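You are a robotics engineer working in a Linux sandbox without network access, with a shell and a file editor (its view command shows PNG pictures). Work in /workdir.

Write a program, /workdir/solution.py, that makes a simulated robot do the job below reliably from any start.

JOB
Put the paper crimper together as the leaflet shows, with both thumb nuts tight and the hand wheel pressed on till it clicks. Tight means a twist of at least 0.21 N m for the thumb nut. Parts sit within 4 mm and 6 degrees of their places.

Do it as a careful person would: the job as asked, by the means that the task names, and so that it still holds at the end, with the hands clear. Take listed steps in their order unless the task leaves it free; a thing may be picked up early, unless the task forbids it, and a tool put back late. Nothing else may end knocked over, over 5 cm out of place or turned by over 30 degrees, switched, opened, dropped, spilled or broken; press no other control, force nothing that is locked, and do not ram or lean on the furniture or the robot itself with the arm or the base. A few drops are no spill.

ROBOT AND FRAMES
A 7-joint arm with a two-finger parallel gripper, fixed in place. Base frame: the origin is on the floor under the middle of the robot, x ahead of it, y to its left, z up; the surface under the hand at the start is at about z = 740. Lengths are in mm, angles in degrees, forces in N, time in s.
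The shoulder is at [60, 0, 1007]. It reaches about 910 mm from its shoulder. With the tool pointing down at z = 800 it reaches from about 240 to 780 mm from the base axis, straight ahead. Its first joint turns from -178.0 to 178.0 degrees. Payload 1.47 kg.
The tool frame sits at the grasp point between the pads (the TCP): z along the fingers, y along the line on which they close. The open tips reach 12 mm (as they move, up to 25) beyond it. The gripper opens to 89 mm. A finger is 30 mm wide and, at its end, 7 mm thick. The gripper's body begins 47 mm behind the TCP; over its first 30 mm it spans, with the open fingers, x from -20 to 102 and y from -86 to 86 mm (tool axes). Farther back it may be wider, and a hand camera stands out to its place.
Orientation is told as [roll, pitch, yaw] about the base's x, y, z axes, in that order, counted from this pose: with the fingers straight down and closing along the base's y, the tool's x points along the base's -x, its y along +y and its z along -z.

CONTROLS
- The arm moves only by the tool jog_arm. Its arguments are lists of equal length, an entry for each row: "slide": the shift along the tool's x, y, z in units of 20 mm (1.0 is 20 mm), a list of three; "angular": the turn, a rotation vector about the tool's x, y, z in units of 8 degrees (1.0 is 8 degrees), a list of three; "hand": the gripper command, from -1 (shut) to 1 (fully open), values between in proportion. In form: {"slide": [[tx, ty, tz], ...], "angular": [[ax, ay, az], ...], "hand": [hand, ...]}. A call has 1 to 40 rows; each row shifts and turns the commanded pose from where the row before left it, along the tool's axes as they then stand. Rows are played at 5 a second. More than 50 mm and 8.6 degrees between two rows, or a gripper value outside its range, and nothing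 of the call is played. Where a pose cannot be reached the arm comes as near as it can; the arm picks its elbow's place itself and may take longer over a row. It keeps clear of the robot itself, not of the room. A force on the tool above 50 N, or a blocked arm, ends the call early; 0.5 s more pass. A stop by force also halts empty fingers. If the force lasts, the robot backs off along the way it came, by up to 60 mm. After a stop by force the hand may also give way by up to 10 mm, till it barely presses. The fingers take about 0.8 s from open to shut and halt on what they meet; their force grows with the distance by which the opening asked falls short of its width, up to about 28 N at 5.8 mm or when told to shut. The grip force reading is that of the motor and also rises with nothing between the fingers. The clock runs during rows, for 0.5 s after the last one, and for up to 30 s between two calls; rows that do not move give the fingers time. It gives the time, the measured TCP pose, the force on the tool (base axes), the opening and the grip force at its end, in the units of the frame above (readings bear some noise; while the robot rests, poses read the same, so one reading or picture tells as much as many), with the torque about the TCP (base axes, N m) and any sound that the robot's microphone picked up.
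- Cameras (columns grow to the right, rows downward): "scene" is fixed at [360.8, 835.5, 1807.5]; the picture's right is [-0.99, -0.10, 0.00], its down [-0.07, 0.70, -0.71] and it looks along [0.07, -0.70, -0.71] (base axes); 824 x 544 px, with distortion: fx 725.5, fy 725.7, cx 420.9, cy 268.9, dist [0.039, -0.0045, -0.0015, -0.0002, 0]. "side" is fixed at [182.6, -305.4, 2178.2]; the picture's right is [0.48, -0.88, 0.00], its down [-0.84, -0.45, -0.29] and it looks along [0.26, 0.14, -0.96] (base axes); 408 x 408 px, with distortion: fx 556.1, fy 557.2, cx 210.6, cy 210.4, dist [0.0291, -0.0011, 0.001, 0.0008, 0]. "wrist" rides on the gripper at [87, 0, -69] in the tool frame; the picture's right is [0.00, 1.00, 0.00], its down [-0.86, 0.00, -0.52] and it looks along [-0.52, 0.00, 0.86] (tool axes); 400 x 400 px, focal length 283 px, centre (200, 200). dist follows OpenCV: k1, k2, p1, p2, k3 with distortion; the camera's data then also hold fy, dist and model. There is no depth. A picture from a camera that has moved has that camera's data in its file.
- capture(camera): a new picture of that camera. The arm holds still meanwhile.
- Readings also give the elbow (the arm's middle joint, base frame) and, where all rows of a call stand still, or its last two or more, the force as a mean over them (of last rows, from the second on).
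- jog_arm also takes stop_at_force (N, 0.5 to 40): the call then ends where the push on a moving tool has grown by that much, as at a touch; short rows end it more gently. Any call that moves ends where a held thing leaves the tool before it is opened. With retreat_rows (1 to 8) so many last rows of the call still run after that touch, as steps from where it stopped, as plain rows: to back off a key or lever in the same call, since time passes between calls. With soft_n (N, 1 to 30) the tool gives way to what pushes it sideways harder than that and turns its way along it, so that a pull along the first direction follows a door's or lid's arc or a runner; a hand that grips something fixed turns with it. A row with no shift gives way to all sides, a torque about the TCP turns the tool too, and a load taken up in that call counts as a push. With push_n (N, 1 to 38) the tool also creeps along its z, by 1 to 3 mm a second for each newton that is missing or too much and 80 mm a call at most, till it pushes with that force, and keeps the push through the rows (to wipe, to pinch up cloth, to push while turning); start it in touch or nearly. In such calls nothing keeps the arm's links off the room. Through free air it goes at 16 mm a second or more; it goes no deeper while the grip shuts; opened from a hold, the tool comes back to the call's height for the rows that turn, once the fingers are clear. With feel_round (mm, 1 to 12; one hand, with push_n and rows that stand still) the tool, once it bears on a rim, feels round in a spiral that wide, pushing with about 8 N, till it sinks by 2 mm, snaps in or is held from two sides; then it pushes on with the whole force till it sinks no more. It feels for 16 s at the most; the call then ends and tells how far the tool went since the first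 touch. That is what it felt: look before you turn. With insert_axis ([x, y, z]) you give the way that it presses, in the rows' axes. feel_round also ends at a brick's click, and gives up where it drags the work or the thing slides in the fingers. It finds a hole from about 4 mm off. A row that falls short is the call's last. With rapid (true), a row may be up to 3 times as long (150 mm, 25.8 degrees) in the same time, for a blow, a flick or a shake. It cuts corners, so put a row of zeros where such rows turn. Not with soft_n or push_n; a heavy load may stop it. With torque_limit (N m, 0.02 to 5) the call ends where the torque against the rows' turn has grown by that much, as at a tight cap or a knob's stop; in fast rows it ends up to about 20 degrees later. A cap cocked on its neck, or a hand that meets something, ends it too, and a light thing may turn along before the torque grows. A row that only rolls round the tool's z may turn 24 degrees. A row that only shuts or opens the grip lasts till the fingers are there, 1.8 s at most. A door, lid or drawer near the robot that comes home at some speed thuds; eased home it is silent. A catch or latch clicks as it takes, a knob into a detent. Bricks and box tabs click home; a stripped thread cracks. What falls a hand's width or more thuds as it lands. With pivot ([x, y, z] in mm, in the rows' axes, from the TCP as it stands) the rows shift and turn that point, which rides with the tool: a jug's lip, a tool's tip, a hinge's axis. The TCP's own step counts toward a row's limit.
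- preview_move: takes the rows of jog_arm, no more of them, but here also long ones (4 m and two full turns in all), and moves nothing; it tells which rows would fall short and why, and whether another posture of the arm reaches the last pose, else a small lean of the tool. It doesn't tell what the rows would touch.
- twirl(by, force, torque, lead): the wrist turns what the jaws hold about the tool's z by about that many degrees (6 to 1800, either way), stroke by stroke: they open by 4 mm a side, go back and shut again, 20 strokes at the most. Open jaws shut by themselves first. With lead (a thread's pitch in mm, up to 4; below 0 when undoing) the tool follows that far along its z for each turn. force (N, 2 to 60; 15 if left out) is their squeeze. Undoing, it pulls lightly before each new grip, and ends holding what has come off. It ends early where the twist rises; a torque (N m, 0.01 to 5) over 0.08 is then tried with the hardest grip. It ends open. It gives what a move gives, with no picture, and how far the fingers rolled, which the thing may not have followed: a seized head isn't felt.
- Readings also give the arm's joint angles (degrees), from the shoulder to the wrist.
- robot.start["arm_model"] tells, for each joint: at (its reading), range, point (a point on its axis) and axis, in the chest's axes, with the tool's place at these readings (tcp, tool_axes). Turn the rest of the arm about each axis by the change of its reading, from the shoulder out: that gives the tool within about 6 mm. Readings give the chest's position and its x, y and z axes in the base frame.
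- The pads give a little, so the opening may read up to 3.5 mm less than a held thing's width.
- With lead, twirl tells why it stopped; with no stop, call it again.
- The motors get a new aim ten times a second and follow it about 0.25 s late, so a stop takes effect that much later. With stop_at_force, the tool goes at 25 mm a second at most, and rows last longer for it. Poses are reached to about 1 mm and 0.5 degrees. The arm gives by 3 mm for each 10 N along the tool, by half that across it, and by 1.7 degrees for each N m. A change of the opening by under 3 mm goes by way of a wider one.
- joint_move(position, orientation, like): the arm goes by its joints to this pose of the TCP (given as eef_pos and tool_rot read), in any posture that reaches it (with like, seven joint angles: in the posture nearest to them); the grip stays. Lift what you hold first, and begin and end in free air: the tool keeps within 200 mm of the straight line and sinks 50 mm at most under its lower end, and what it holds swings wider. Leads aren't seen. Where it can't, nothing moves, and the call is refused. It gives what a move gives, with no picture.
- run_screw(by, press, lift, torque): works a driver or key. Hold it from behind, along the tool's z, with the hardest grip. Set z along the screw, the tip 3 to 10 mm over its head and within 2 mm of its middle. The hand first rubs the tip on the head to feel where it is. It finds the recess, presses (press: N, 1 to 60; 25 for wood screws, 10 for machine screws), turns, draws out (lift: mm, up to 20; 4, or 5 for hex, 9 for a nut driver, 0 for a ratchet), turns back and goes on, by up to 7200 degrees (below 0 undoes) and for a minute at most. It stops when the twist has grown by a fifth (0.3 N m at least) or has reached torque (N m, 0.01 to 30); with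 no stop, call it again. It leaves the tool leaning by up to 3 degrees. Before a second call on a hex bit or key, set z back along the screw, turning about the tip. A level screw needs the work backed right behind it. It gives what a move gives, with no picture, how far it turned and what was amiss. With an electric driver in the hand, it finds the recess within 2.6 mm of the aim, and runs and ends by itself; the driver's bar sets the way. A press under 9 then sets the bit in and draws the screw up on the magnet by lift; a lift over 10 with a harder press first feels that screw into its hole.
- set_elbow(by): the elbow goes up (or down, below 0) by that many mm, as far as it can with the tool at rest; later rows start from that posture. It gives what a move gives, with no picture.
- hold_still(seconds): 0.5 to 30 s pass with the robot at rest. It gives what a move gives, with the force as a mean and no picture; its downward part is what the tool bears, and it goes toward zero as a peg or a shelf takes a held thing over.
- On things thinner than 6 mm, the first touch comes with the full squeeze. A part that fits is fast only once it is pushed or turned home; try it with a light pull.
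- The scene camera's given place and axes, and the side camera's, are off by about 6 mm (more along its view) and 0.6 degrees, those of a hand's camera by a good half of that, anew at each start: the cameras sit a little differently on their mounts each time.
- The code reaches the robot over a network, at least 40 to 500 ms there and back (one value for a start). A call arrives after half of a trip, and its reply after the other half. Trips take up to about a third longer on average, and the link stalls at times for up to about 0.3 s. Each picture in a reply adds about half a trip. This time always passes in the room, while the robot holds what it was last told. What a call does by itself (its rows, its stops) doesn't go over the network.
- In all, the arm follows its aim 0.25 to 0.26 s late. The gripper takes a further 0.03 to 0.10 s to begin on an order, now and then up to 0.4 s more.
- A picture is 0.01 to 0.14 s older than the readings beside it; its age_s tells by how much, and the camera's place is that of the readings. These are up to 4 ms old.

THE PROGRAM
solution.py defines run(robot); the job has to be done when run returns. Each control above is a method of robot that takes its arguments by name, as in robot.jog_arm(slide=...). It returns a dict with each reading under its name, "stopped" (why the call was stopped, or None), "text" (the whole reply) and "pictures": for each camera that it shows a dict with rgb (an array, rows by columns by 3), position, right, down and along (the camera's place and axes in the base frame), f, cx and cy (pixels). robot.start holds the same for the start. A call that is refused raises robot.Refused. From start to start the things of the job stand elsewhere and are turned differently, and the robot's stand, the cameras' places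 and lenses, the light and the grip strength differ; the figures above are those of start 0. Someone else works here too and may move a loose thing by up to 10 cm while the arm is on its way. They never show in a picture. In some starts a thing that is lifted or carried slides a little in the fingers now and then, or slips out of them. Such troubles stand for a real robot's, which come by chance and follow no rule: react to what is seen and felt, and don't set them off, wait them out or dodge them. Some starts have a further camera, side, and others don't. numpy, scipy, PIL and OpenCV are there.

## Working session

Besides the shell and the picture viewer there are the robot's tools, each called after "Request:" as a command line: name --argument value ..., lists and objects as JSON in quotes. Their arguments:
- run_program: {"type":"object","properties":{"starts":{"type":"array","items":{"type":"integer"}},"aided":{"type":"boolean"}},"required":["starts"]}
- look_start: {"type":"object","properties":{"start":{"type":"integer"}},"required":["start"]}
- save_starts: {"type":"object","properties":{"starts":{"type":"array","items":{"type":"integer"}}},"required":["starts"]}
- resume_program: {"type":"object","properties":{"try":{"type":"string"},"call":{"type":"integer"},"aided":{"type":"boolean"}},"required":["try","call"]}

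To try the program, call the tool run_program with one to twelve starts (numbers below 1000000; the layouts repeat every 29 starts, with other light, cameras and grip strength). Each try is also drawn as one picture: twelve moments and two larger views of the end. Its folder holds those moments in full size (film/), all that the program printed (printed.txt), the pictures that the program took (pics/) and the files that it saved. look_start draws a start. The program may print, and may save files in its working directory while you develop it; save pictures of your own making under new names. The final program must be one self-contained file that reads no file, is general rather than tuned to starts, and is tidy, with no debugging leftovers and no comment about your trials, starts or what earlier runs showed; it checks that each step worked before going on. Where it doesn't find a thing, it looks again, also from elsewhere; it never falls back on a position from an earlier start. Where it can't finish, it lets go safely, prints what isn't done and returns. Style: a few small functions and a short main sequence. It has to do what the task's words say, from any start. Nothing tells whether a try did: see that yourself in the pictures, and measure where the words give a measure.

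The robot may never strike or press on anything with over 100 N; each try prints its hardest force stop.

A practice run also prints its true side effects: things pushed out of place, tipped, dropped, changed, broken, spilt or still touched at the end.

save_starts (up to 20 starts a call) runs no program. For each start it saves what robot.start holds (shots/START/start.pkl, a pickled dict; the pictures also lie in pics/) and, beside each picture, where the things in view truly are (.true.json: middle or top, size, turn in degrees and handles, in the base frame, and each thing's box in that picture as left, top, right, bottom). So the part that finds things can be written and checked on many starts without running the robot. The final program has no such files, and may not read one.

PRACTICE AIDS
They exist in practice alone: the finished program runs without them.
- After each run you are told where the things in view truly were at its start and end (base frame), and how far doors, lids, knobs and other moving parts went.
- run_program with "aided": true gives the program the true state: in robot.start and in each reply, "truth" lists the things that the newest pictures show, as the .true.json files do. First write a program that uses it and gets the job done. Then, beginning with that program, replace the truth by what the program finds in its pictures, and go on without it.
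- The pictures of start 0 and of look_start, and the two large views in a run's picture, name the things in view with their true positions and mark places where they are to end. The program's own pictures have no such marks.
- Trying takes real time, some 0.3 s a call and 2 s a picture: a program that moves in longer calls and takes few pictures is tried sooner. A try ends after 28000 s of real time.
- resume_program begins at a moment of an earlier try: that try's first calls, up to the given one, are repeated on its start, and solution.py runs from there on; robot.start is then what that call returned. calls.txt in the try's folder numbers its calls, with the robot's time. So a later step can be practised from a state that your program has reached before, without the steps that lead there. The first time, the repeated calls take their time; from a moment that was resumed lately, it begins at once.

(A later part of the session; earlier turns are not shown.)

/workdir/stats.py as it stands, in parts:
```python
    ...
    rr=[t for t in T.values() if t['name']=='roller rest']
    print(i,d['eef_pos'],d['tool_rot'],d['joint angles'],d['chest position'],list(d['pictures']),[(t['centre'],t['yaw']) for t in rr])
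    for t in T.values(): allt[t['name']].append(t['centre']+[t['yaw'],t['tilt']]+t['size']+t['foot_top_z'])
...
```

View /workdir/v/a.png

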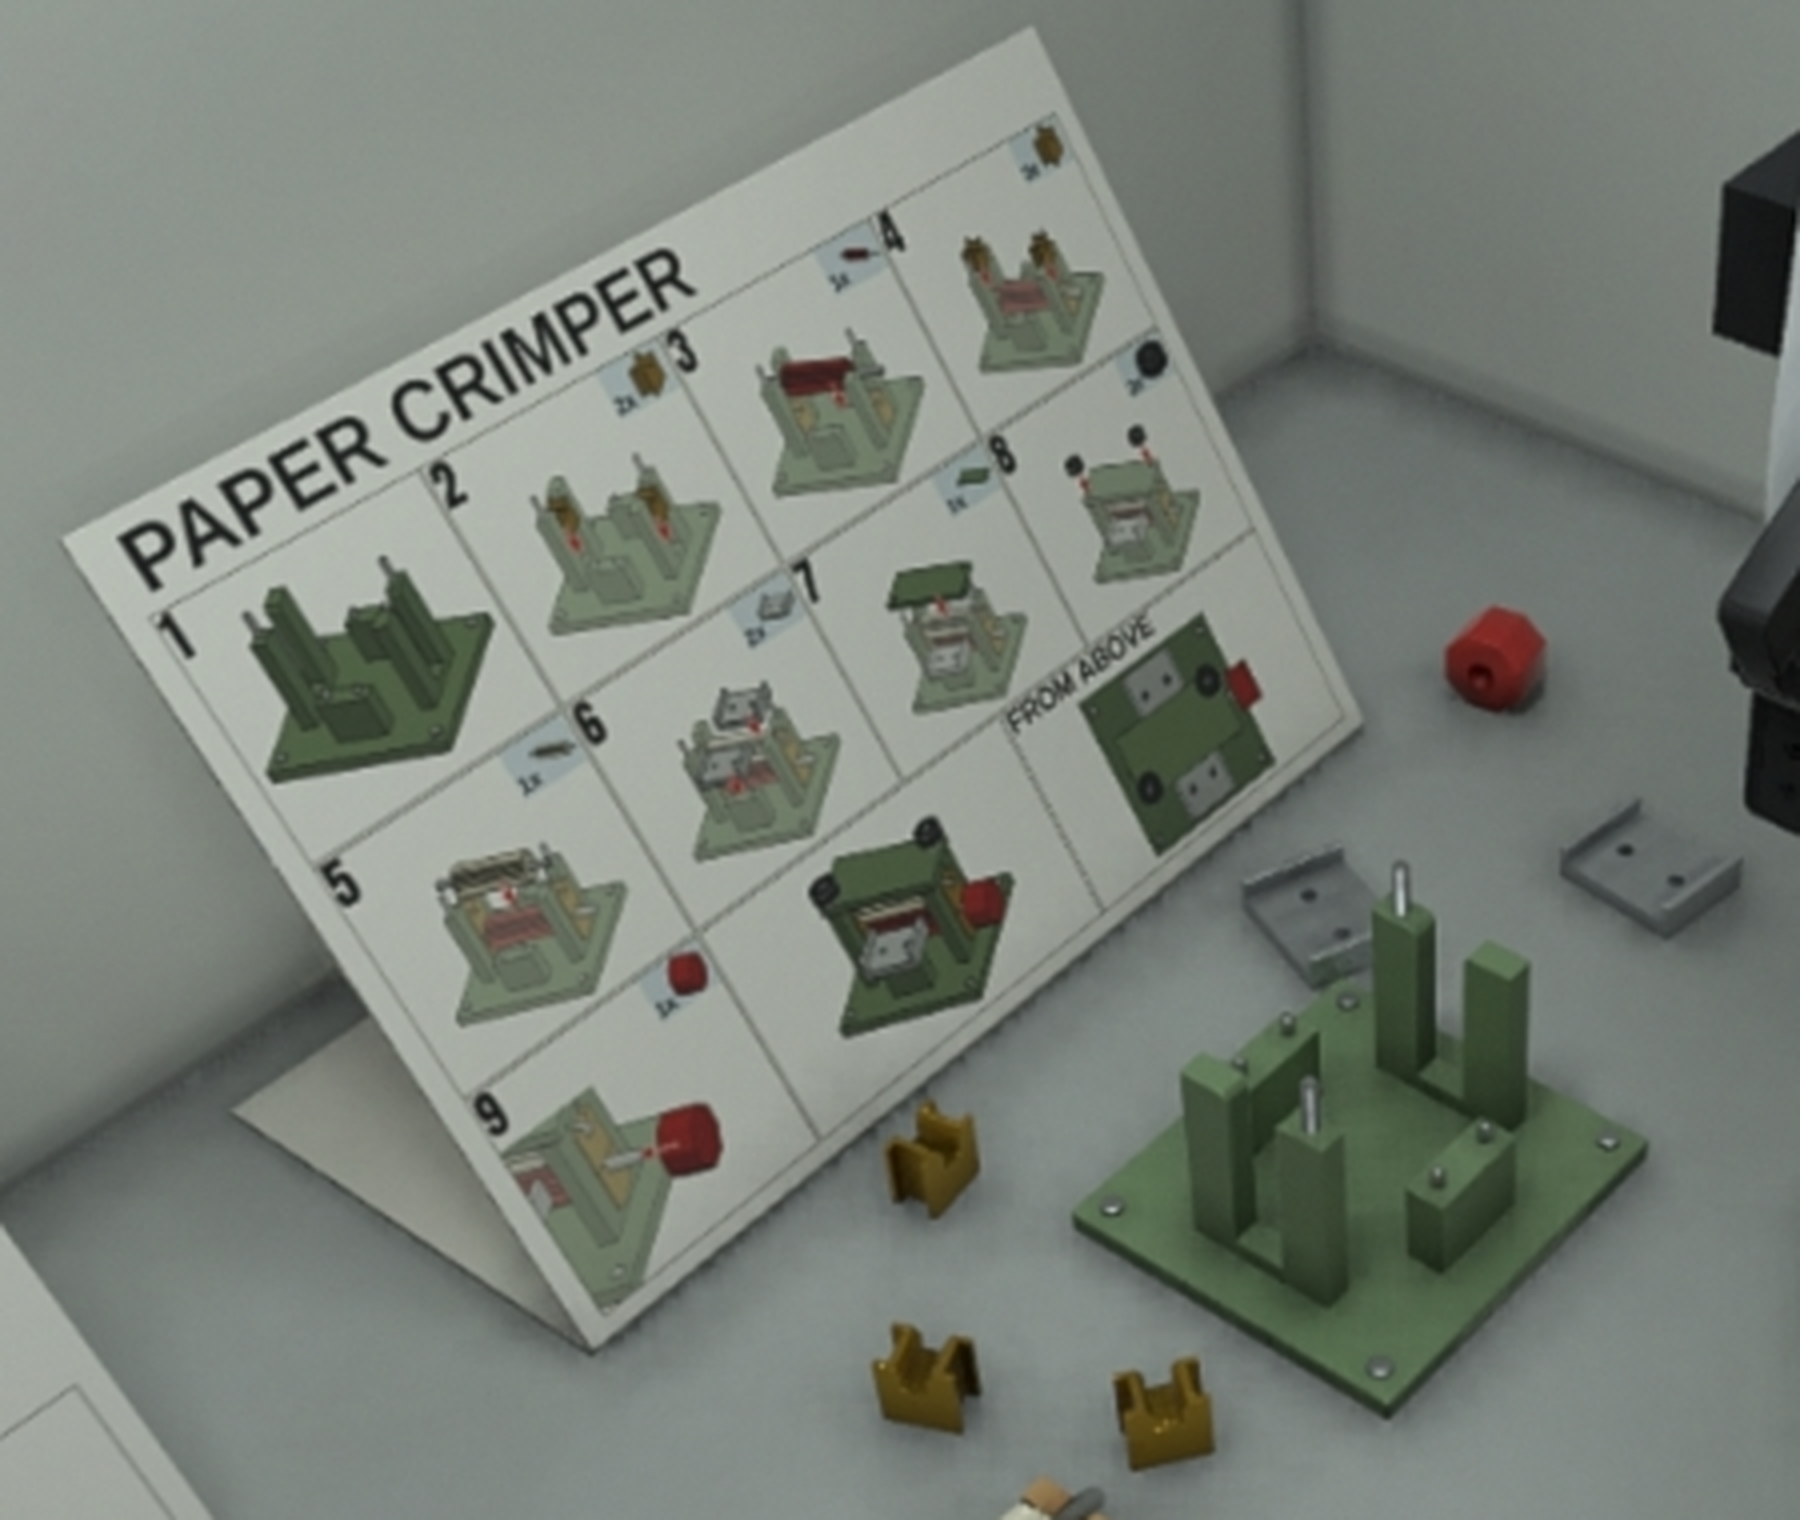

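View /workdir/v/b.png

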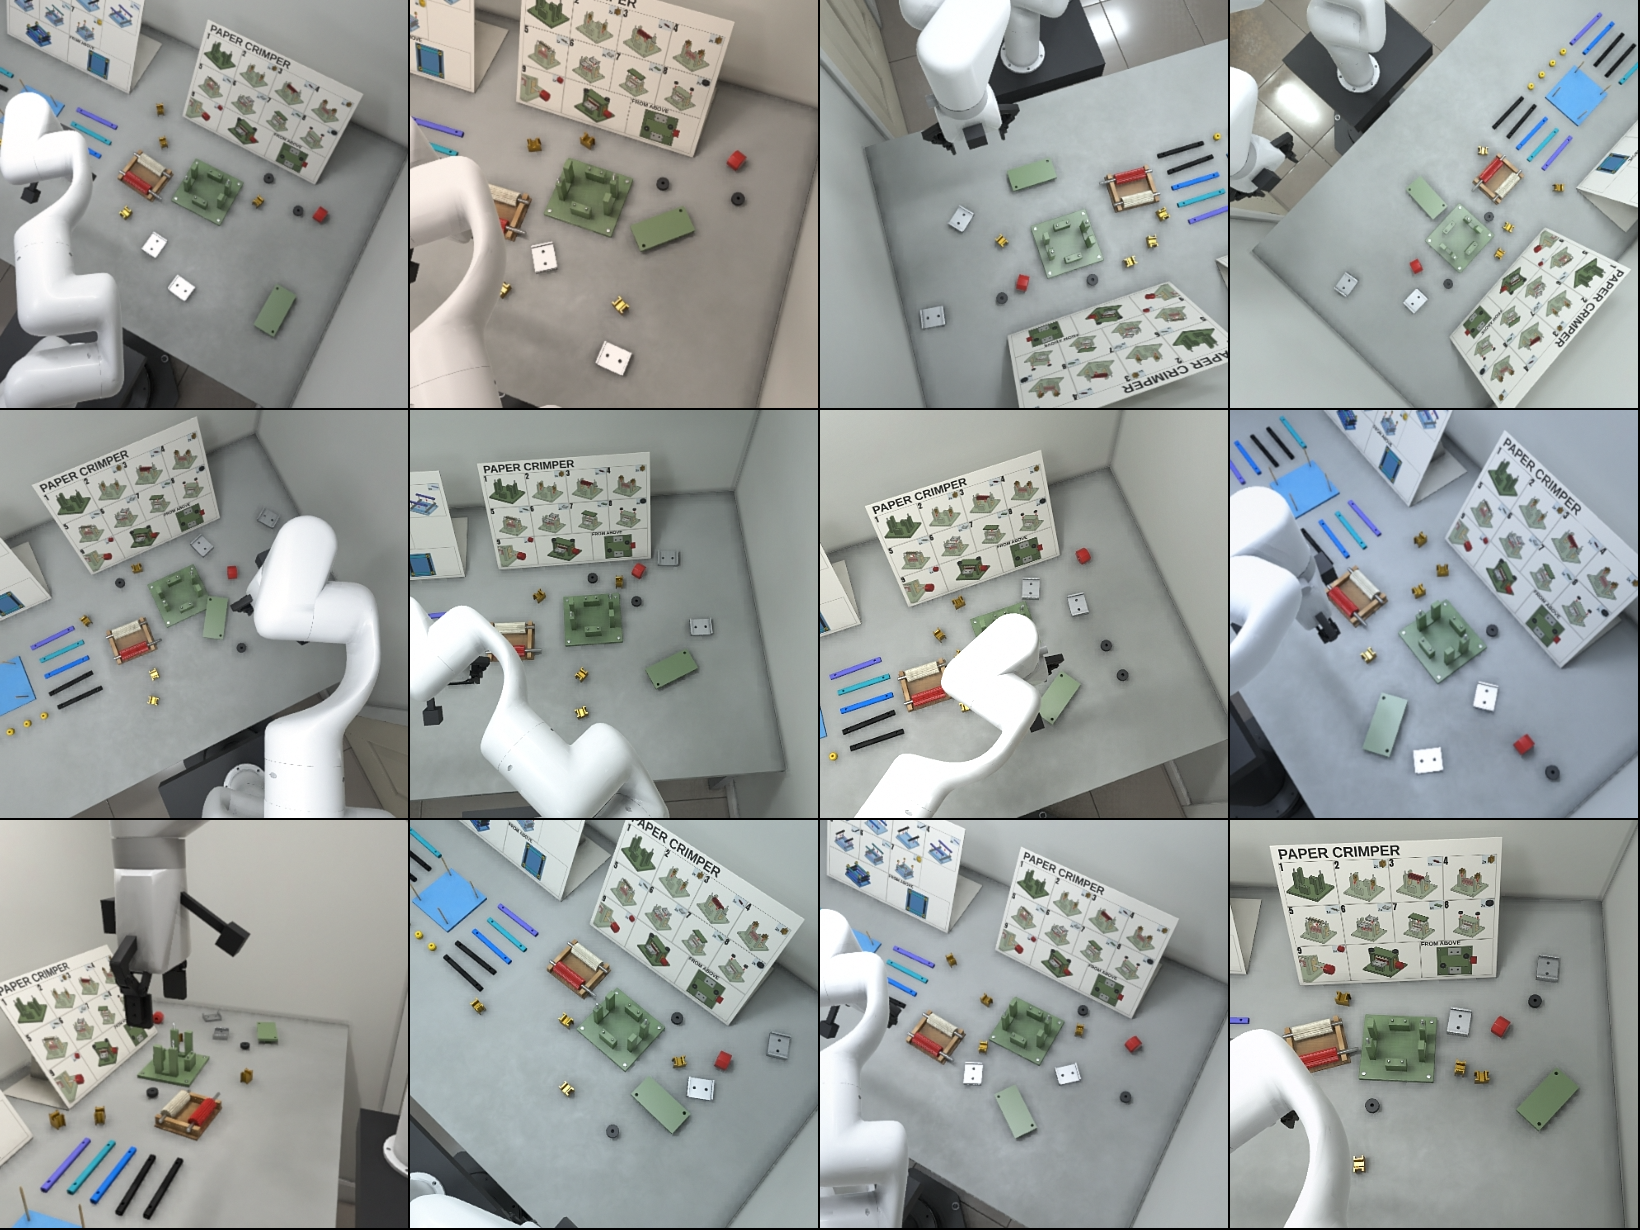

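```bash
cd /workdir; mkdir -p dev; cat > dev/cam.py <<'E'
import json,pickle,glob,numpy as np,cv2
from PIL import Image
def load(path):
    c=json.load(open(path.replace('.png','.json')))
    c={k:(np.array(v,float) if isinstance(v,list) else v) for k,v in c.items()}
    c['rgb']=np.array(Image.open(path).convert('RGB')); return c
def axes(c): return np.array([c['right'],c['down'],c['along']],float)
def K(c): return np.array([[c['f'],0,c['cx']],[0,c.get('fy',c['f']),c['cy']],[0,0,1.]])
def D(c): return np.array(c.get('dist',np.zeros(5)),float)
def project(c,P):
    P=np.asarray(P,float).reshape(-1,3); q=(P-c['position'])@axes(c).T
    return cv2.projectPoints(q,np.zeros(3),np.zeros(3),K(c),D(c))[0].reshape(-1,2)
def rays(c,uv):
    n=cv2.undistortPoints(np.asarray(uv,float).reshape(-1,1,2),K(c),D(c)).reshape(-1,2)
    return np.c_[n,np.ones(len(n))]@axes(c)
def onz(c,uv,z):
    d=rays(c,uv); return c['position']+d*((z-c['position'][2])/d[:,2])[:,None]
def tri(cs,uvs):
    A=np.zeros((3,3));b=np.zeros(3)
    for c,uv in zip(cs,uvs):
        d=rays(c,uv)[0]; d/=np.linalg.norm(d); M=np.eye(3)-np.outer(d,d); A+=M; b+=M@c['position']
    return np.linalg.solve(A,b)
def truth(i):
    T={}
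    for f in glob.glob(f'/workdir/shots/{i}/pics/*.true.json'):
        for t in json.load(open(f))['things']: T[(t['name'],tuple(t['centre']))]=t
    return list(T.values())
def sheet(paths,out,cols=4,scale=1.0,label=True):
    ims=[np.array(Image.open(p).convert('RGB')) if isinstance(p,str) else p for p in paths]
    ims=[cv2.resize(i,None,fx=scale,fy=scale,interpolation=cv2.INTER_CUBIC if scale>1 else cv2.INTER_AREA) for i in ims]
    h=max(i.shape[0] for i in ims); w=max(i.shape[1] for i in ims)
    W=np.zeros((h*((len(ims)+cols-1)//cols),w*cols,3),np.uint8)
    for j,i in enumerate(ims):
        i=i.copy()
        if label: cv2.putText(i,paths[j].split('/')[-1][:-4] if isinstance(paths[j],str) else str(j),(3,14),0,0.5,(255,0,255),1)
        W[(j//cols)*h:(j//cols)*h+i.shape[0],(j%cols)*w:(j%cols)*w+i.shape[1]]=i
    Image.fromarray(W).save(out)
E
python3 - <<'E'
import sys; sys.path.insert(0,'dev')
from cam import *
np.set_printoptions(suppress=True,precision=1)
s=load('shots/0/pics/000_scene.png'); d=load('shots/0/pics/000_side.png')
for a,b in [((99,275),(209,20)),((193,125),(362,93)),((287,232),(318,183)),((225,389),(183,132))]:
    print(tri([s,d],[a,b]))
print(onz(s,[(292,350),(367,358),(378,297),(309,293)],748))
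for t in truth(0): print(t['name'],t['centre'],t['yaw'])
E
```

```text
[ 931.7  102.6 1005.5]
[ 923.7 -310.  1005.5]
[ 779.7 -317.3  736.3]
[774.3  93.9 710.2]
[[ 687.5   15.8  748. ]
 [ 546.1   20.   748. ]
 [ 548.4 -133.7  748. ]
 [ 687.1 -130.2  748. ]]
bearing block [684.0, 116.0, 754.0] 135.0
bearing block [655.0, -195.0, 754.0] 73.0
bearing block [768.0, 174.0, 754.0] 125.0
bearing block [458.0, 101.0, 754.0] 76.0
drive roller [544.0, 105.0, 761.0] 173.0
top roller [609.0, 108.0, 761.0] 173.0
paper guide [354.0, -126.0, 748.0] -98.0
paper guide [420.0, -8.0, 748.0] -5.0
bridge plate [417.0, -362.0, 750.0] -2.0
thumb nut [684.0, -300.0, 747.0] -6.0
thumb nut [730.0, -190.0, 747.0] 57.0
hand wheel [699.0, -356.0, 758.0] 81.0
black straw [473.0, 313.0, 745.0] -91.0
roller rest [576.0, 112.0, 751.0] -97.0
black straw [520.0, 321.0, 745.0] -88.0
blue straw [567.0, 315.0, 745.0] -91.0
```

```bash
cd /workdir; cat > dev/base0.py <<'E'
import numpy as np, cv2, json, time
from scipy.spatial.transform import Rotation as Rot
np.set_printoptions(suppress=True,precision=2,linewidth=200)
R0=np.diag([-1.,1.,-1.])
def rpy(r,p,y): return Rot.from_euler('xyz',[r,p,y],degrees=True).as_matrix()@R0
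def pose(s): return np.array(s['eef_pos'],float), rpy(*s['tool_rot'])
class Arm:
    def __init__(s,robot):
        s.r=robot; s.s=robot.start; s.hand=1.0
    def rows(s,p1,R1,step=40,astep=8):
        p,R=pose(s.s); p1=np.array(p1,float)
        w=Rot.from_matrix(R.T@R1).as_rotvec()
        n=int(max(1,np.ceil(np.linalg.norm(p1-p)/step),np.ceil(np.degrees(np.linalg.norm(w))/astep)))
        sl=[];an=[]
        for i in range(n):
            Ri=R@Rot.from_rotvec(w*i/n).as_matrix()
            sl.append((Ri.T@(p1-p)/n/20).tolist()); an.append((np.degrees(w)/n/8).tolist())
        return sl,an
    def move(s,p1,R1,hand=None,step=40,**kw):
        if hand is not None: s.hand=hand
        sl,an=s.rows(p1,R1,step)
        for k in range(0,len(sl),40):
            s.s=s.r.jog_arm(slide=sl[k:k+40],angular=an[k:k+40],hand=[s.hand]*len(sl[k:k+40]),**kw)
        p,R=pose(s.s)
        print('move',np.array(p1),'err',p-p1,np.degrees(Rot.from_matrix(R@R1.T).as_rotvec()),'t',s.s['time'],'F',s.s['force'],s.s['stopped'],s.s['joint angles'],list(s.s.get('pictures',{})))
        return s.s
    def look(s,target,d,R):
        target=np.array(target,float)
        al=R@np.array([-0.5175,0,0.8556]); cam=target-d*al
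        s.move(cam-R@np.array([87,0,-69.]),R)
        return s.r.capture(camera='wrist')
E
cat dev/base0.py > solution.py; cat >> solution.py <<'E'
def run(robot):
    a=Arm(robot)
    print(robot.start.keys())
    r=a.move([450,0,1050],rpy(0,0,0)); print(r['text']); print(r.keys())
    R=rpy(0,-29,0)
    b=np.array([779,-108,740.]); up=np.array([0.5,0,0.866])
    for h,ys in [(222,(155,52,-52,-155)),(135,(-155,-52,52,155))]:
        for y in ys:
            r=a.look(b+up*h+[0,y,0],160,R)
    print(r['text']); print(r.keys())
    a.move([620,50,950],R)
    R=rpy(0,-15,0)
    for y in (155,30,-130):
        a.look(b+up*55+[0,y,0],200,R)
    a.move([550,-100,1000],rpy(0,0,0))
    R=rpy(0,0,0)
    for t in [(617,-58,780),(576,105,760),(458,101,754),(420,-8,748),(417,-362,750),(690,-330,750)]:
        a.look(t,250 if t[0]==617 else 190,R)
    a.move([550,-100,1000],rpy(0,0,0))
E
```

```text
(no output)
```

Request:
run_program --starts '[0]' --aided true

```text
start 0: the program ran to its end; ended at 47 s after 38 calls; force stops 0; side effects: none; picture: runs/003_start0/film.png
truly, at the start (base frame, mm): bearing block middle [684.0, 116.0, 754.0], turned 135.0 degrees; bearing block middle [655.0, -195.0, 754.0], turned 73.0 degrees; bearing block middle [768.0, 174.0, 754.0], turned 125.0 degrees; bearing block middle [458.0, 101.0, 754.0], turned 76.0 degrees; drive roller middle [544.0, 105.0, 761.0], turned 173.0 degrees; top roller middle [609.0, 108.0, 761.0], turned 173.0 degrees; paper guide middle [354.0, -126.0, 748.0], turned -98.0 degrees; paper guide middle [420.0, -8.0, 748.0], turned -5.0 degrees; bridge plate middle [417.0, -362.0, 750.0], turned -2.0 degrees; thumb nut middle [684.0, -300.0, 747.0], turned -6.0 degrees; thumb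 nut middle [730.0, -190.0, 747.0], turned 57.0 degrees; hand wheel middle [699.0, -356.0, 758.0], turned 81.0 degrees; black straw middle [473.0, 313.0, 745.0], turned -91.0 degrees; roller rest middle [576.0, 112.0, 751.0], turned -97.0 degrees; black straw middle [520.0, 321.0, 745.0], turned -88.0 degrees; blue straw middle [567.0, 315.0, 745.0], turned -91.0 degrees
truly, at the end (base frame, mm): bearing block middle [684.0, 116.0, 754.0], turned 135.0 degrees; bearing block middle [655.0, -195.0, 754.0], turned 73.0 degrees; bearing block middle [768.0, 174.0, 754.0], turned 125.0 degrees; bearing block middle [458.0, 101.0, 754.0], turned 76.0 degrees; drive roller middle [544.0, 105.0, 761.0], turned 173.0 degrees; top roller middle [609.0, 108.0, 761.0], turned 173.0 degrees; paper guide middle [354.0, -126.0, 748.0], turned -98.0 degrees; paper guide middle [420.0, -8.0, 748.0], turned -5.0 degrees; bridge plate middle [417.0, -362.0, 750.0], turned -2.0 degrees; thumb nut middle [684.0, -300.0, 747.0], turned -6.0 degrees; thumb nut middle [730.0, -190.0, 747.0], turned 57.0 degrees; hand wheel middle [699.0, -356.0, 758.0], turned 81.0 degrees; roller rest middle [576.0, 112.0, 751.0], turned -97.0 degrees; leaflet middle [875.0, -100.0, 873.0], turned -91.0 degrees
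6 -263.    918.33] err [14.94 54.4  33.57] [ 0.09 -0.5  -0.45] t 12.5 F [-0.4, -0.1, -0.3] None [136.4, -80.0, -85.1, 46.9, -88.2, 71.0, -175.3] []
move [ 817.26 -160.    918.33] err [0.64 0.8  0.47] [-0.26  0.3  -0.04] t 14.0 F [0.7, -0.1, -0.4] None [130.2, -81.1, -87.6, 63.4, -90.6, 68.3, -164.7] []
move [817.26 -56.   918.33] err [-0.06  0.1   1.57] [-0.09 -0.1  -0.05] t 15.8 F [0.0, 0.5, -1.4] None [134.3, -78.6, -89.8, 70.8, -92.4, 67.8, -152.4] []
move [817.26  47.   918.33] err [ 1.84 -2.5  -1.43] [ 0.17 -0.1  -0.1 ] t 18.3 F [-0.8, 0.4, 0.3] None [143.2, -76.8, -92.3, 70.6, -93.6, 68.3, -143.1] []
taken
dict_keys(['stopped', 'text', 'taken', 'truth', 'pictures'])
move [620  50 950] err [ 0.   1.7 -0.6] [ 0.17 -0.   -0.1 ] t 21.3 F [-0.9, -0.6, 0.0] None [109.1, -70.0, -78.0, 121.3, -90.6, 72.2, -123.6] []
move [764.13  47.   882.  ] err [-2.63 -2.9   3.1 ] [-0.1  -0.    0.07] t 23.6 F [1.4, 0.3, 0.4] None [141.7, -75.2, -93.0, 73.6, -83.7, 79.2, -144.3] []
move [764.13 -78.   882.  ] err [ 1.47  4.1  -1.  ] [0.1  0.1  0.23] t 25.5 F [0.2, 0.6, 1.1] None [132.6, -77.3, -91.6, 71.3, -83.5, 78.8, -155.9] []
move [ 764.13 -238.    882.  ] err [-1.73 -1.7   0.2 ] [-0.   0.   0.1] t 27.7 F [-0.2, -1.1, -0.3] None [128.8, -84.2, -82.3, 55.1, -90.7, 84.6, -175.7] []
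move [ 550 -100 1000] err [2.5 1.1 3.1] [-0.2  0.1 -0.3] t 31.1 F [0.5, -0.2, -0.9] None [106.7, -73.1, -66.9, 98.9, -68.7, 109.2, -147.0] []
move [574.62 -58.   924.9 ] err [-0.62  1.   -2.2 ] [-0.3 -0.1  0.2] t 32.4 F [0.8, 0.1, 0.5] None [110.5, -78.0, -74.8, 104.4, -74.6, 101.5, -142.2] []
move [564.67 105.   853.56] err [1.33 2.8  1.34] [ 0.2 -0.1  0.1] t 34.5 F [0.8, 0.1, 0.5] None [126.6, -80.3, -82.5, 109.1, -78.3, 93.6, -123.3] []
move [446.68 101.   847.56] err [ 0.43 -0.8  -1.06] [ 0.2 -0.  -0.2] t 36.3 F [0.0, -1.4, 0.4] None [110.8, -82.9, -78.0, 134.4, -76.4, 93.3, -113.5] []
move [408.68  -8.   841.56] err [-3.18 -1.9  -0.76] [ 0.3 -0.  -0.1] t 38.0 F [0.3, -0.8, 0.8] None [86.8, -88.2, -75.5, 144.9, -76.8, 96.6, -127.2] []
move [ 405.68 -362.    843.56] err [ 3.02 25.3   3.24] [-0.3 -0.1 -0. ] t 41.0 F [-0.2, 0.0, -0.6] None [69.0, -96.9, -73.3, 116.6, -89.1, 107.9, -175.4] []
move [ 678.67 -330.    843.56] err [-129.67   -4.9     0.24] [ 0.1 -0.  -0.3] t 43.7 F [-0.5, -0.2, 0.3] None [94.9, -92.0, -75.8, 89.9, -92.1, 104.2, -175.4] []
move [ 550 -100 1000] err [-1.2  2.1  0.1] [-0.2  0.3  0.1] t 47.0 F [0.4, 0.7, -0.7] None [108.8, -78.6, -63.2, 99.5, -72.9, 114.2, -145.4] []
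```

```bash
cd /workdir; ls runs/003_start0 runs/003_start0/pics; cat runs/003_start0/printed.txt | head -30; cat runs/003_start0/calls.txt | head
```

```text
runs/003_start0:
calls.txt
film
film.png
pics
printed.txt
solution.py

runs/003_start0/pics:
000_scene.json
000_scene.png
000_side.json
000_side.png
000_wrist.json
000_wrist.png
004_wrist.json
004_wrist.png
006_wrist.json
006_wrist.png
008_wrist.json
008_wrist.png
011_wrist.json
011_wrist.png
013_wrist.json
013_wrist.png
015_wrist.json
015_wrist.png
017_wrist.json
017_wrist.png
020_wrist.json
020_wrist.png
024_wrist.json
024_wrist.png
026_wrist.json
026_wrist.png
029_wrist.json
029_wrist.png
032_wrist.json
032_wrist.png
035_wrist.json
035_wrist.png
037_wrist.json
037_wrist.png
039_wrist.json
039_wrist.png
042_wrist.json
042_wrist.png
044_wrist.json
044_wrist.png
dict_keys(['stopped', 'text', 'time', 'eef_pos', 'tool_rot', 'force', 'wrist_torque', 'gripper_width', 'grip_force', 'joint angles', 'elbow', 'chest position', 'chest axes', 'truth', 'pictures', 'arm_model'])
move [ 450    0 1050] err [ 0.8 -0.7 -0.2] [ 0.2  0.1 -0. ] t 1.7 F [-0.6, -0.6, -0.3] None [68.7, -33.8, -53.2, 119.4, -26.5, 83.2, -156.0] []
time: 1.7
eef_pos: [450.8, -0.7, 1049.8]
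tool_rot: [0.2, 0.1, 0.0]
force: [-0.6, -0.6, -0.3]
wrist_torque: [-0.02, 0.02, -0.04]
gripper_width: 88.9
grip_force: 0.0
joint angles: [68.7, -33.8, -53.2, 119.4, -26.5, 83.2, -156.0]
elbow: [50.1, -142.3, 1266.6]
joints allow a turn about the tool's z of: [350.0, -60.0]
chest position: [-0.0, 0.0, 1007.1]
chest axes: [[1.0, 0.0, 0.0], [0.0, 1.0, 0.0], [0.0, 0.0, 1.0]]
dict_keys(['stopped', 'text', 'time', 'eef_pos', 'tool_rot', 'force', 'wrist_torque', 'gripper_width', 'grip_force', 'joint angles', 'elbow', "joints allow a turn about the tool's z of", 'chest position', 'chest axes', 'truth', 'pictures'])
move [860.76  47.   993.67] err [-1.76  0.4   0.43] [-0.17 -0.1  -0.2 ] t 5.0 F [-0.6, 0.1, 0.2] None [165.2, -60.9, -128.1, 42.6, -53.3, 62.1, -160.0] []
move [860.76 -56.   993.67] err [ 1.04 -0.3   0.33] [ 0.  -0.1  0.2] t 7.0 F [0.3, 0.9, 0.1] None [157.3, -63.3, -124.5, 39.5, -52.2, 62.7, -170.1] []
move [ 860.76 -160.    993.67] err [-1.06 35.2  -1.07] [-0.17 -0.1  -0.1 ] t 9.2 F [-0.3, 1.0, 0.2] None [154.6, -75.9, -85.6, 28.4, -89.2, 75.4, -176.1] []
move [ 860.76 -263.    993.67] err [ -2.66 128.1   -1.67] [-0.17 -0.6  -0.1 ] t 10.7 F [0.6, 0.0, 0.7] None [151.6, -76.2, -85.4, 31.9, -88.9, 74.6, -175.5] []
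move [ 817.26 -263.    918.33] err [14.94 54.4  33.57] [ 0.09 -0.5  -0.45] t 12.5 F [-0.4, -0.1, -0.3] None [136.4, -80.0, -85.1, 46.9, -88.2, 71.0, -175.3] []
move [ 817.26 -160.    918.33] err [0.64 0.8  0.47] [-0.26  0.3  -0.04] t 14.0 F [0.7, -0.1, -0.4] None [130.2, -81.1, -87.6, 63.4, -90.6, 68.3, -164.7] []
move [817.26 -56.   918.33] err [-0.06  0.1   1.57] [-0.09 -0.1  -0.05] t 15.8 F [0.0, 0.5, -1.4] None [134.3, -78.6, -89.8, 70.8, -92.4, 67.8, -152.4] []
move [817.26  47.   918.33] err [ 1.84 -2.5  -1.43] [ 0.17 -0.1  -0.1 ] t 18.3 F [-0.8, 0.4, 0.3] None [143.2, -76.8, -92.3, 70.6, -93.6, 68.3, -143.1] []
taken
dict_keys(['stopped', 'text', 'taken', 'truth', 'pictures'])
move [620  50 950] err [ 0.   1.7 -0.6] [ 0.17 -0.   -0.1 ] t 21.3 F [-0.9, -0.6, 0.0] None [109.1, -70.0, -78.0, 121.3, -90.6, 72.2, -123.6] []
move [764.13  47.   882.  ] err [-2.63 -2.9   3.1 ] [-0.1  -0.    0.07] t 23.6 F [1.4, 0.3, 0.4] None [141.7, -75.2, -93.0, 73.6, -83.7, 79.2, -144.3] []
move [764.13 -78.   882.  ] err [ 1.47  4.1  -1.  ] [0.1  0.1  0.23] t 25.5 F [0.2, 0.6, 1.1] None [132.6, -77.3, -91.6, 71.3, -83.5, 78.8, -155.9] []
move [ 764.13 -238.    882.  ] err [-1.73 -1.7   0.2 ] [-0.   0.   0.1] t 27.7 F [-0.2, -1.1, -0.3] None [128.8, -84.2, -82.3, 55.1, -90.7, 84.6, -175.7] []
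move [ 550 -100 1000] err [2.5 1.1 3.1] [-0.2  0.1 -0.3] t 31.1 F [0.5, -0.2, -0.9] None [106.7, -73.1, -66.9, 98.9, -68.7, 109.2, -147.0] []
1 1.7 s jog_arm
2 5.0 s jog_arm
3 5.2 s capture
4 7.0 s jog_arm
5 7.2 s capture
6 9.2 s jog_arm
7 9.4 s capture
8 10.7 s jog_arm
9 10.9 s capture
10 12.5 s jog_arm
```

View /workdir/runs/003_start0/film.png

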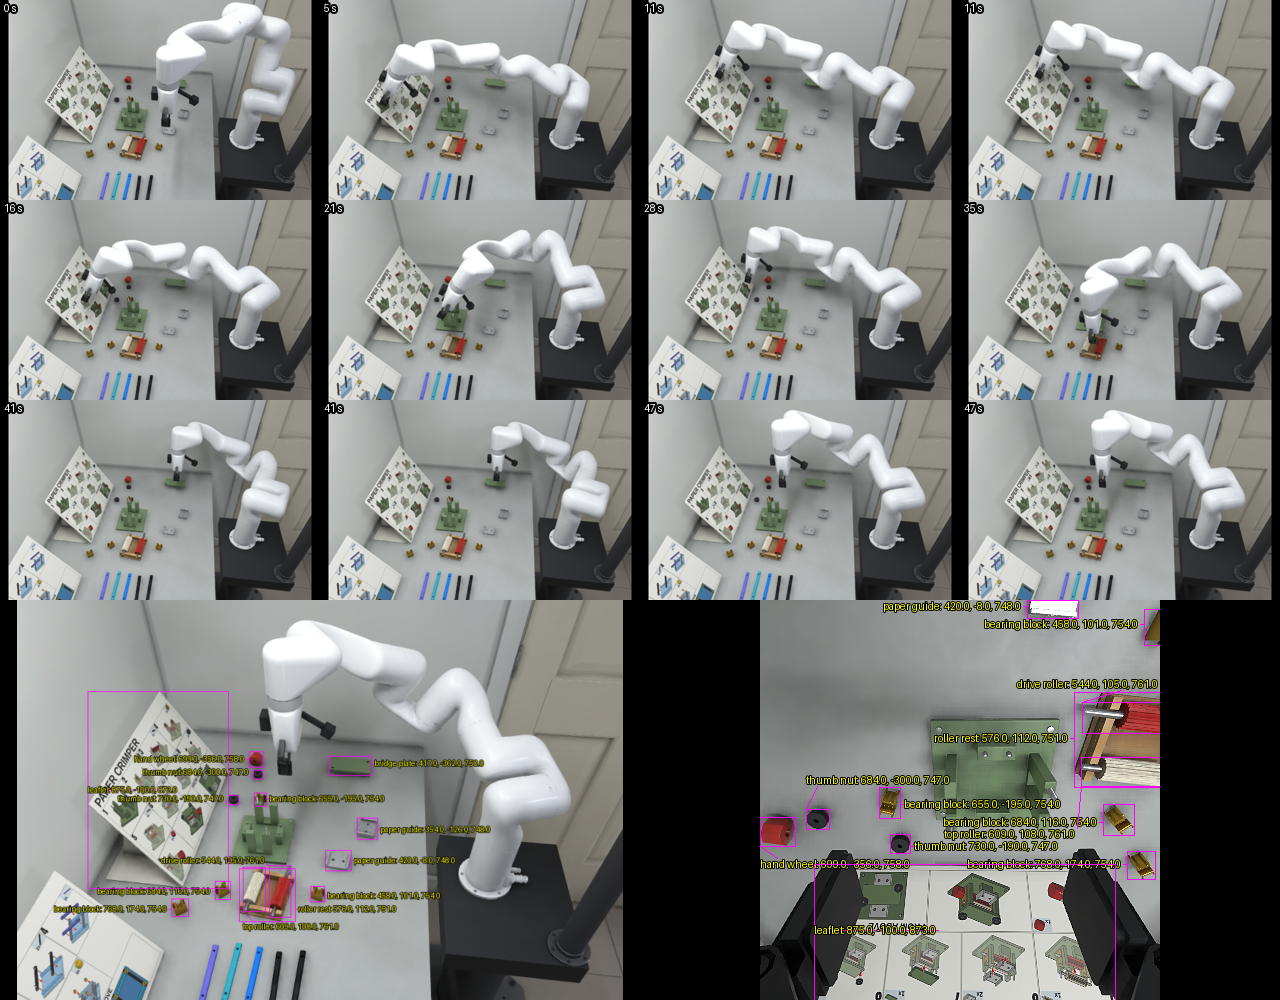

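```bash
cd /workdir; python3 - <<'E'
import sys; sys.path.insert(0,'dev')
from cam import *
fs=sorted(glob.glob('runs/003_start0/pics/*_wrist.png'))[1:]
ims=[np.ascontiguousarray(load(f)['rgb'][::-1,::-1][50:350,50:350]) for f in fs]
sheet([ims[i] for i in (0,1,2,7,6,5)],'v/a.png',3,2.1)
ims=[np.ascontiguousarray(load(f)['rgb'][::-1,::-1][70:330,70:330]) for f in fs]
sheet([ims[i] for i in (8,9,10)],'v/b.png',3,2.5)
sheet(fs[11:],'v/c.png',3,1.6)
E
```

```text
(no output)
```

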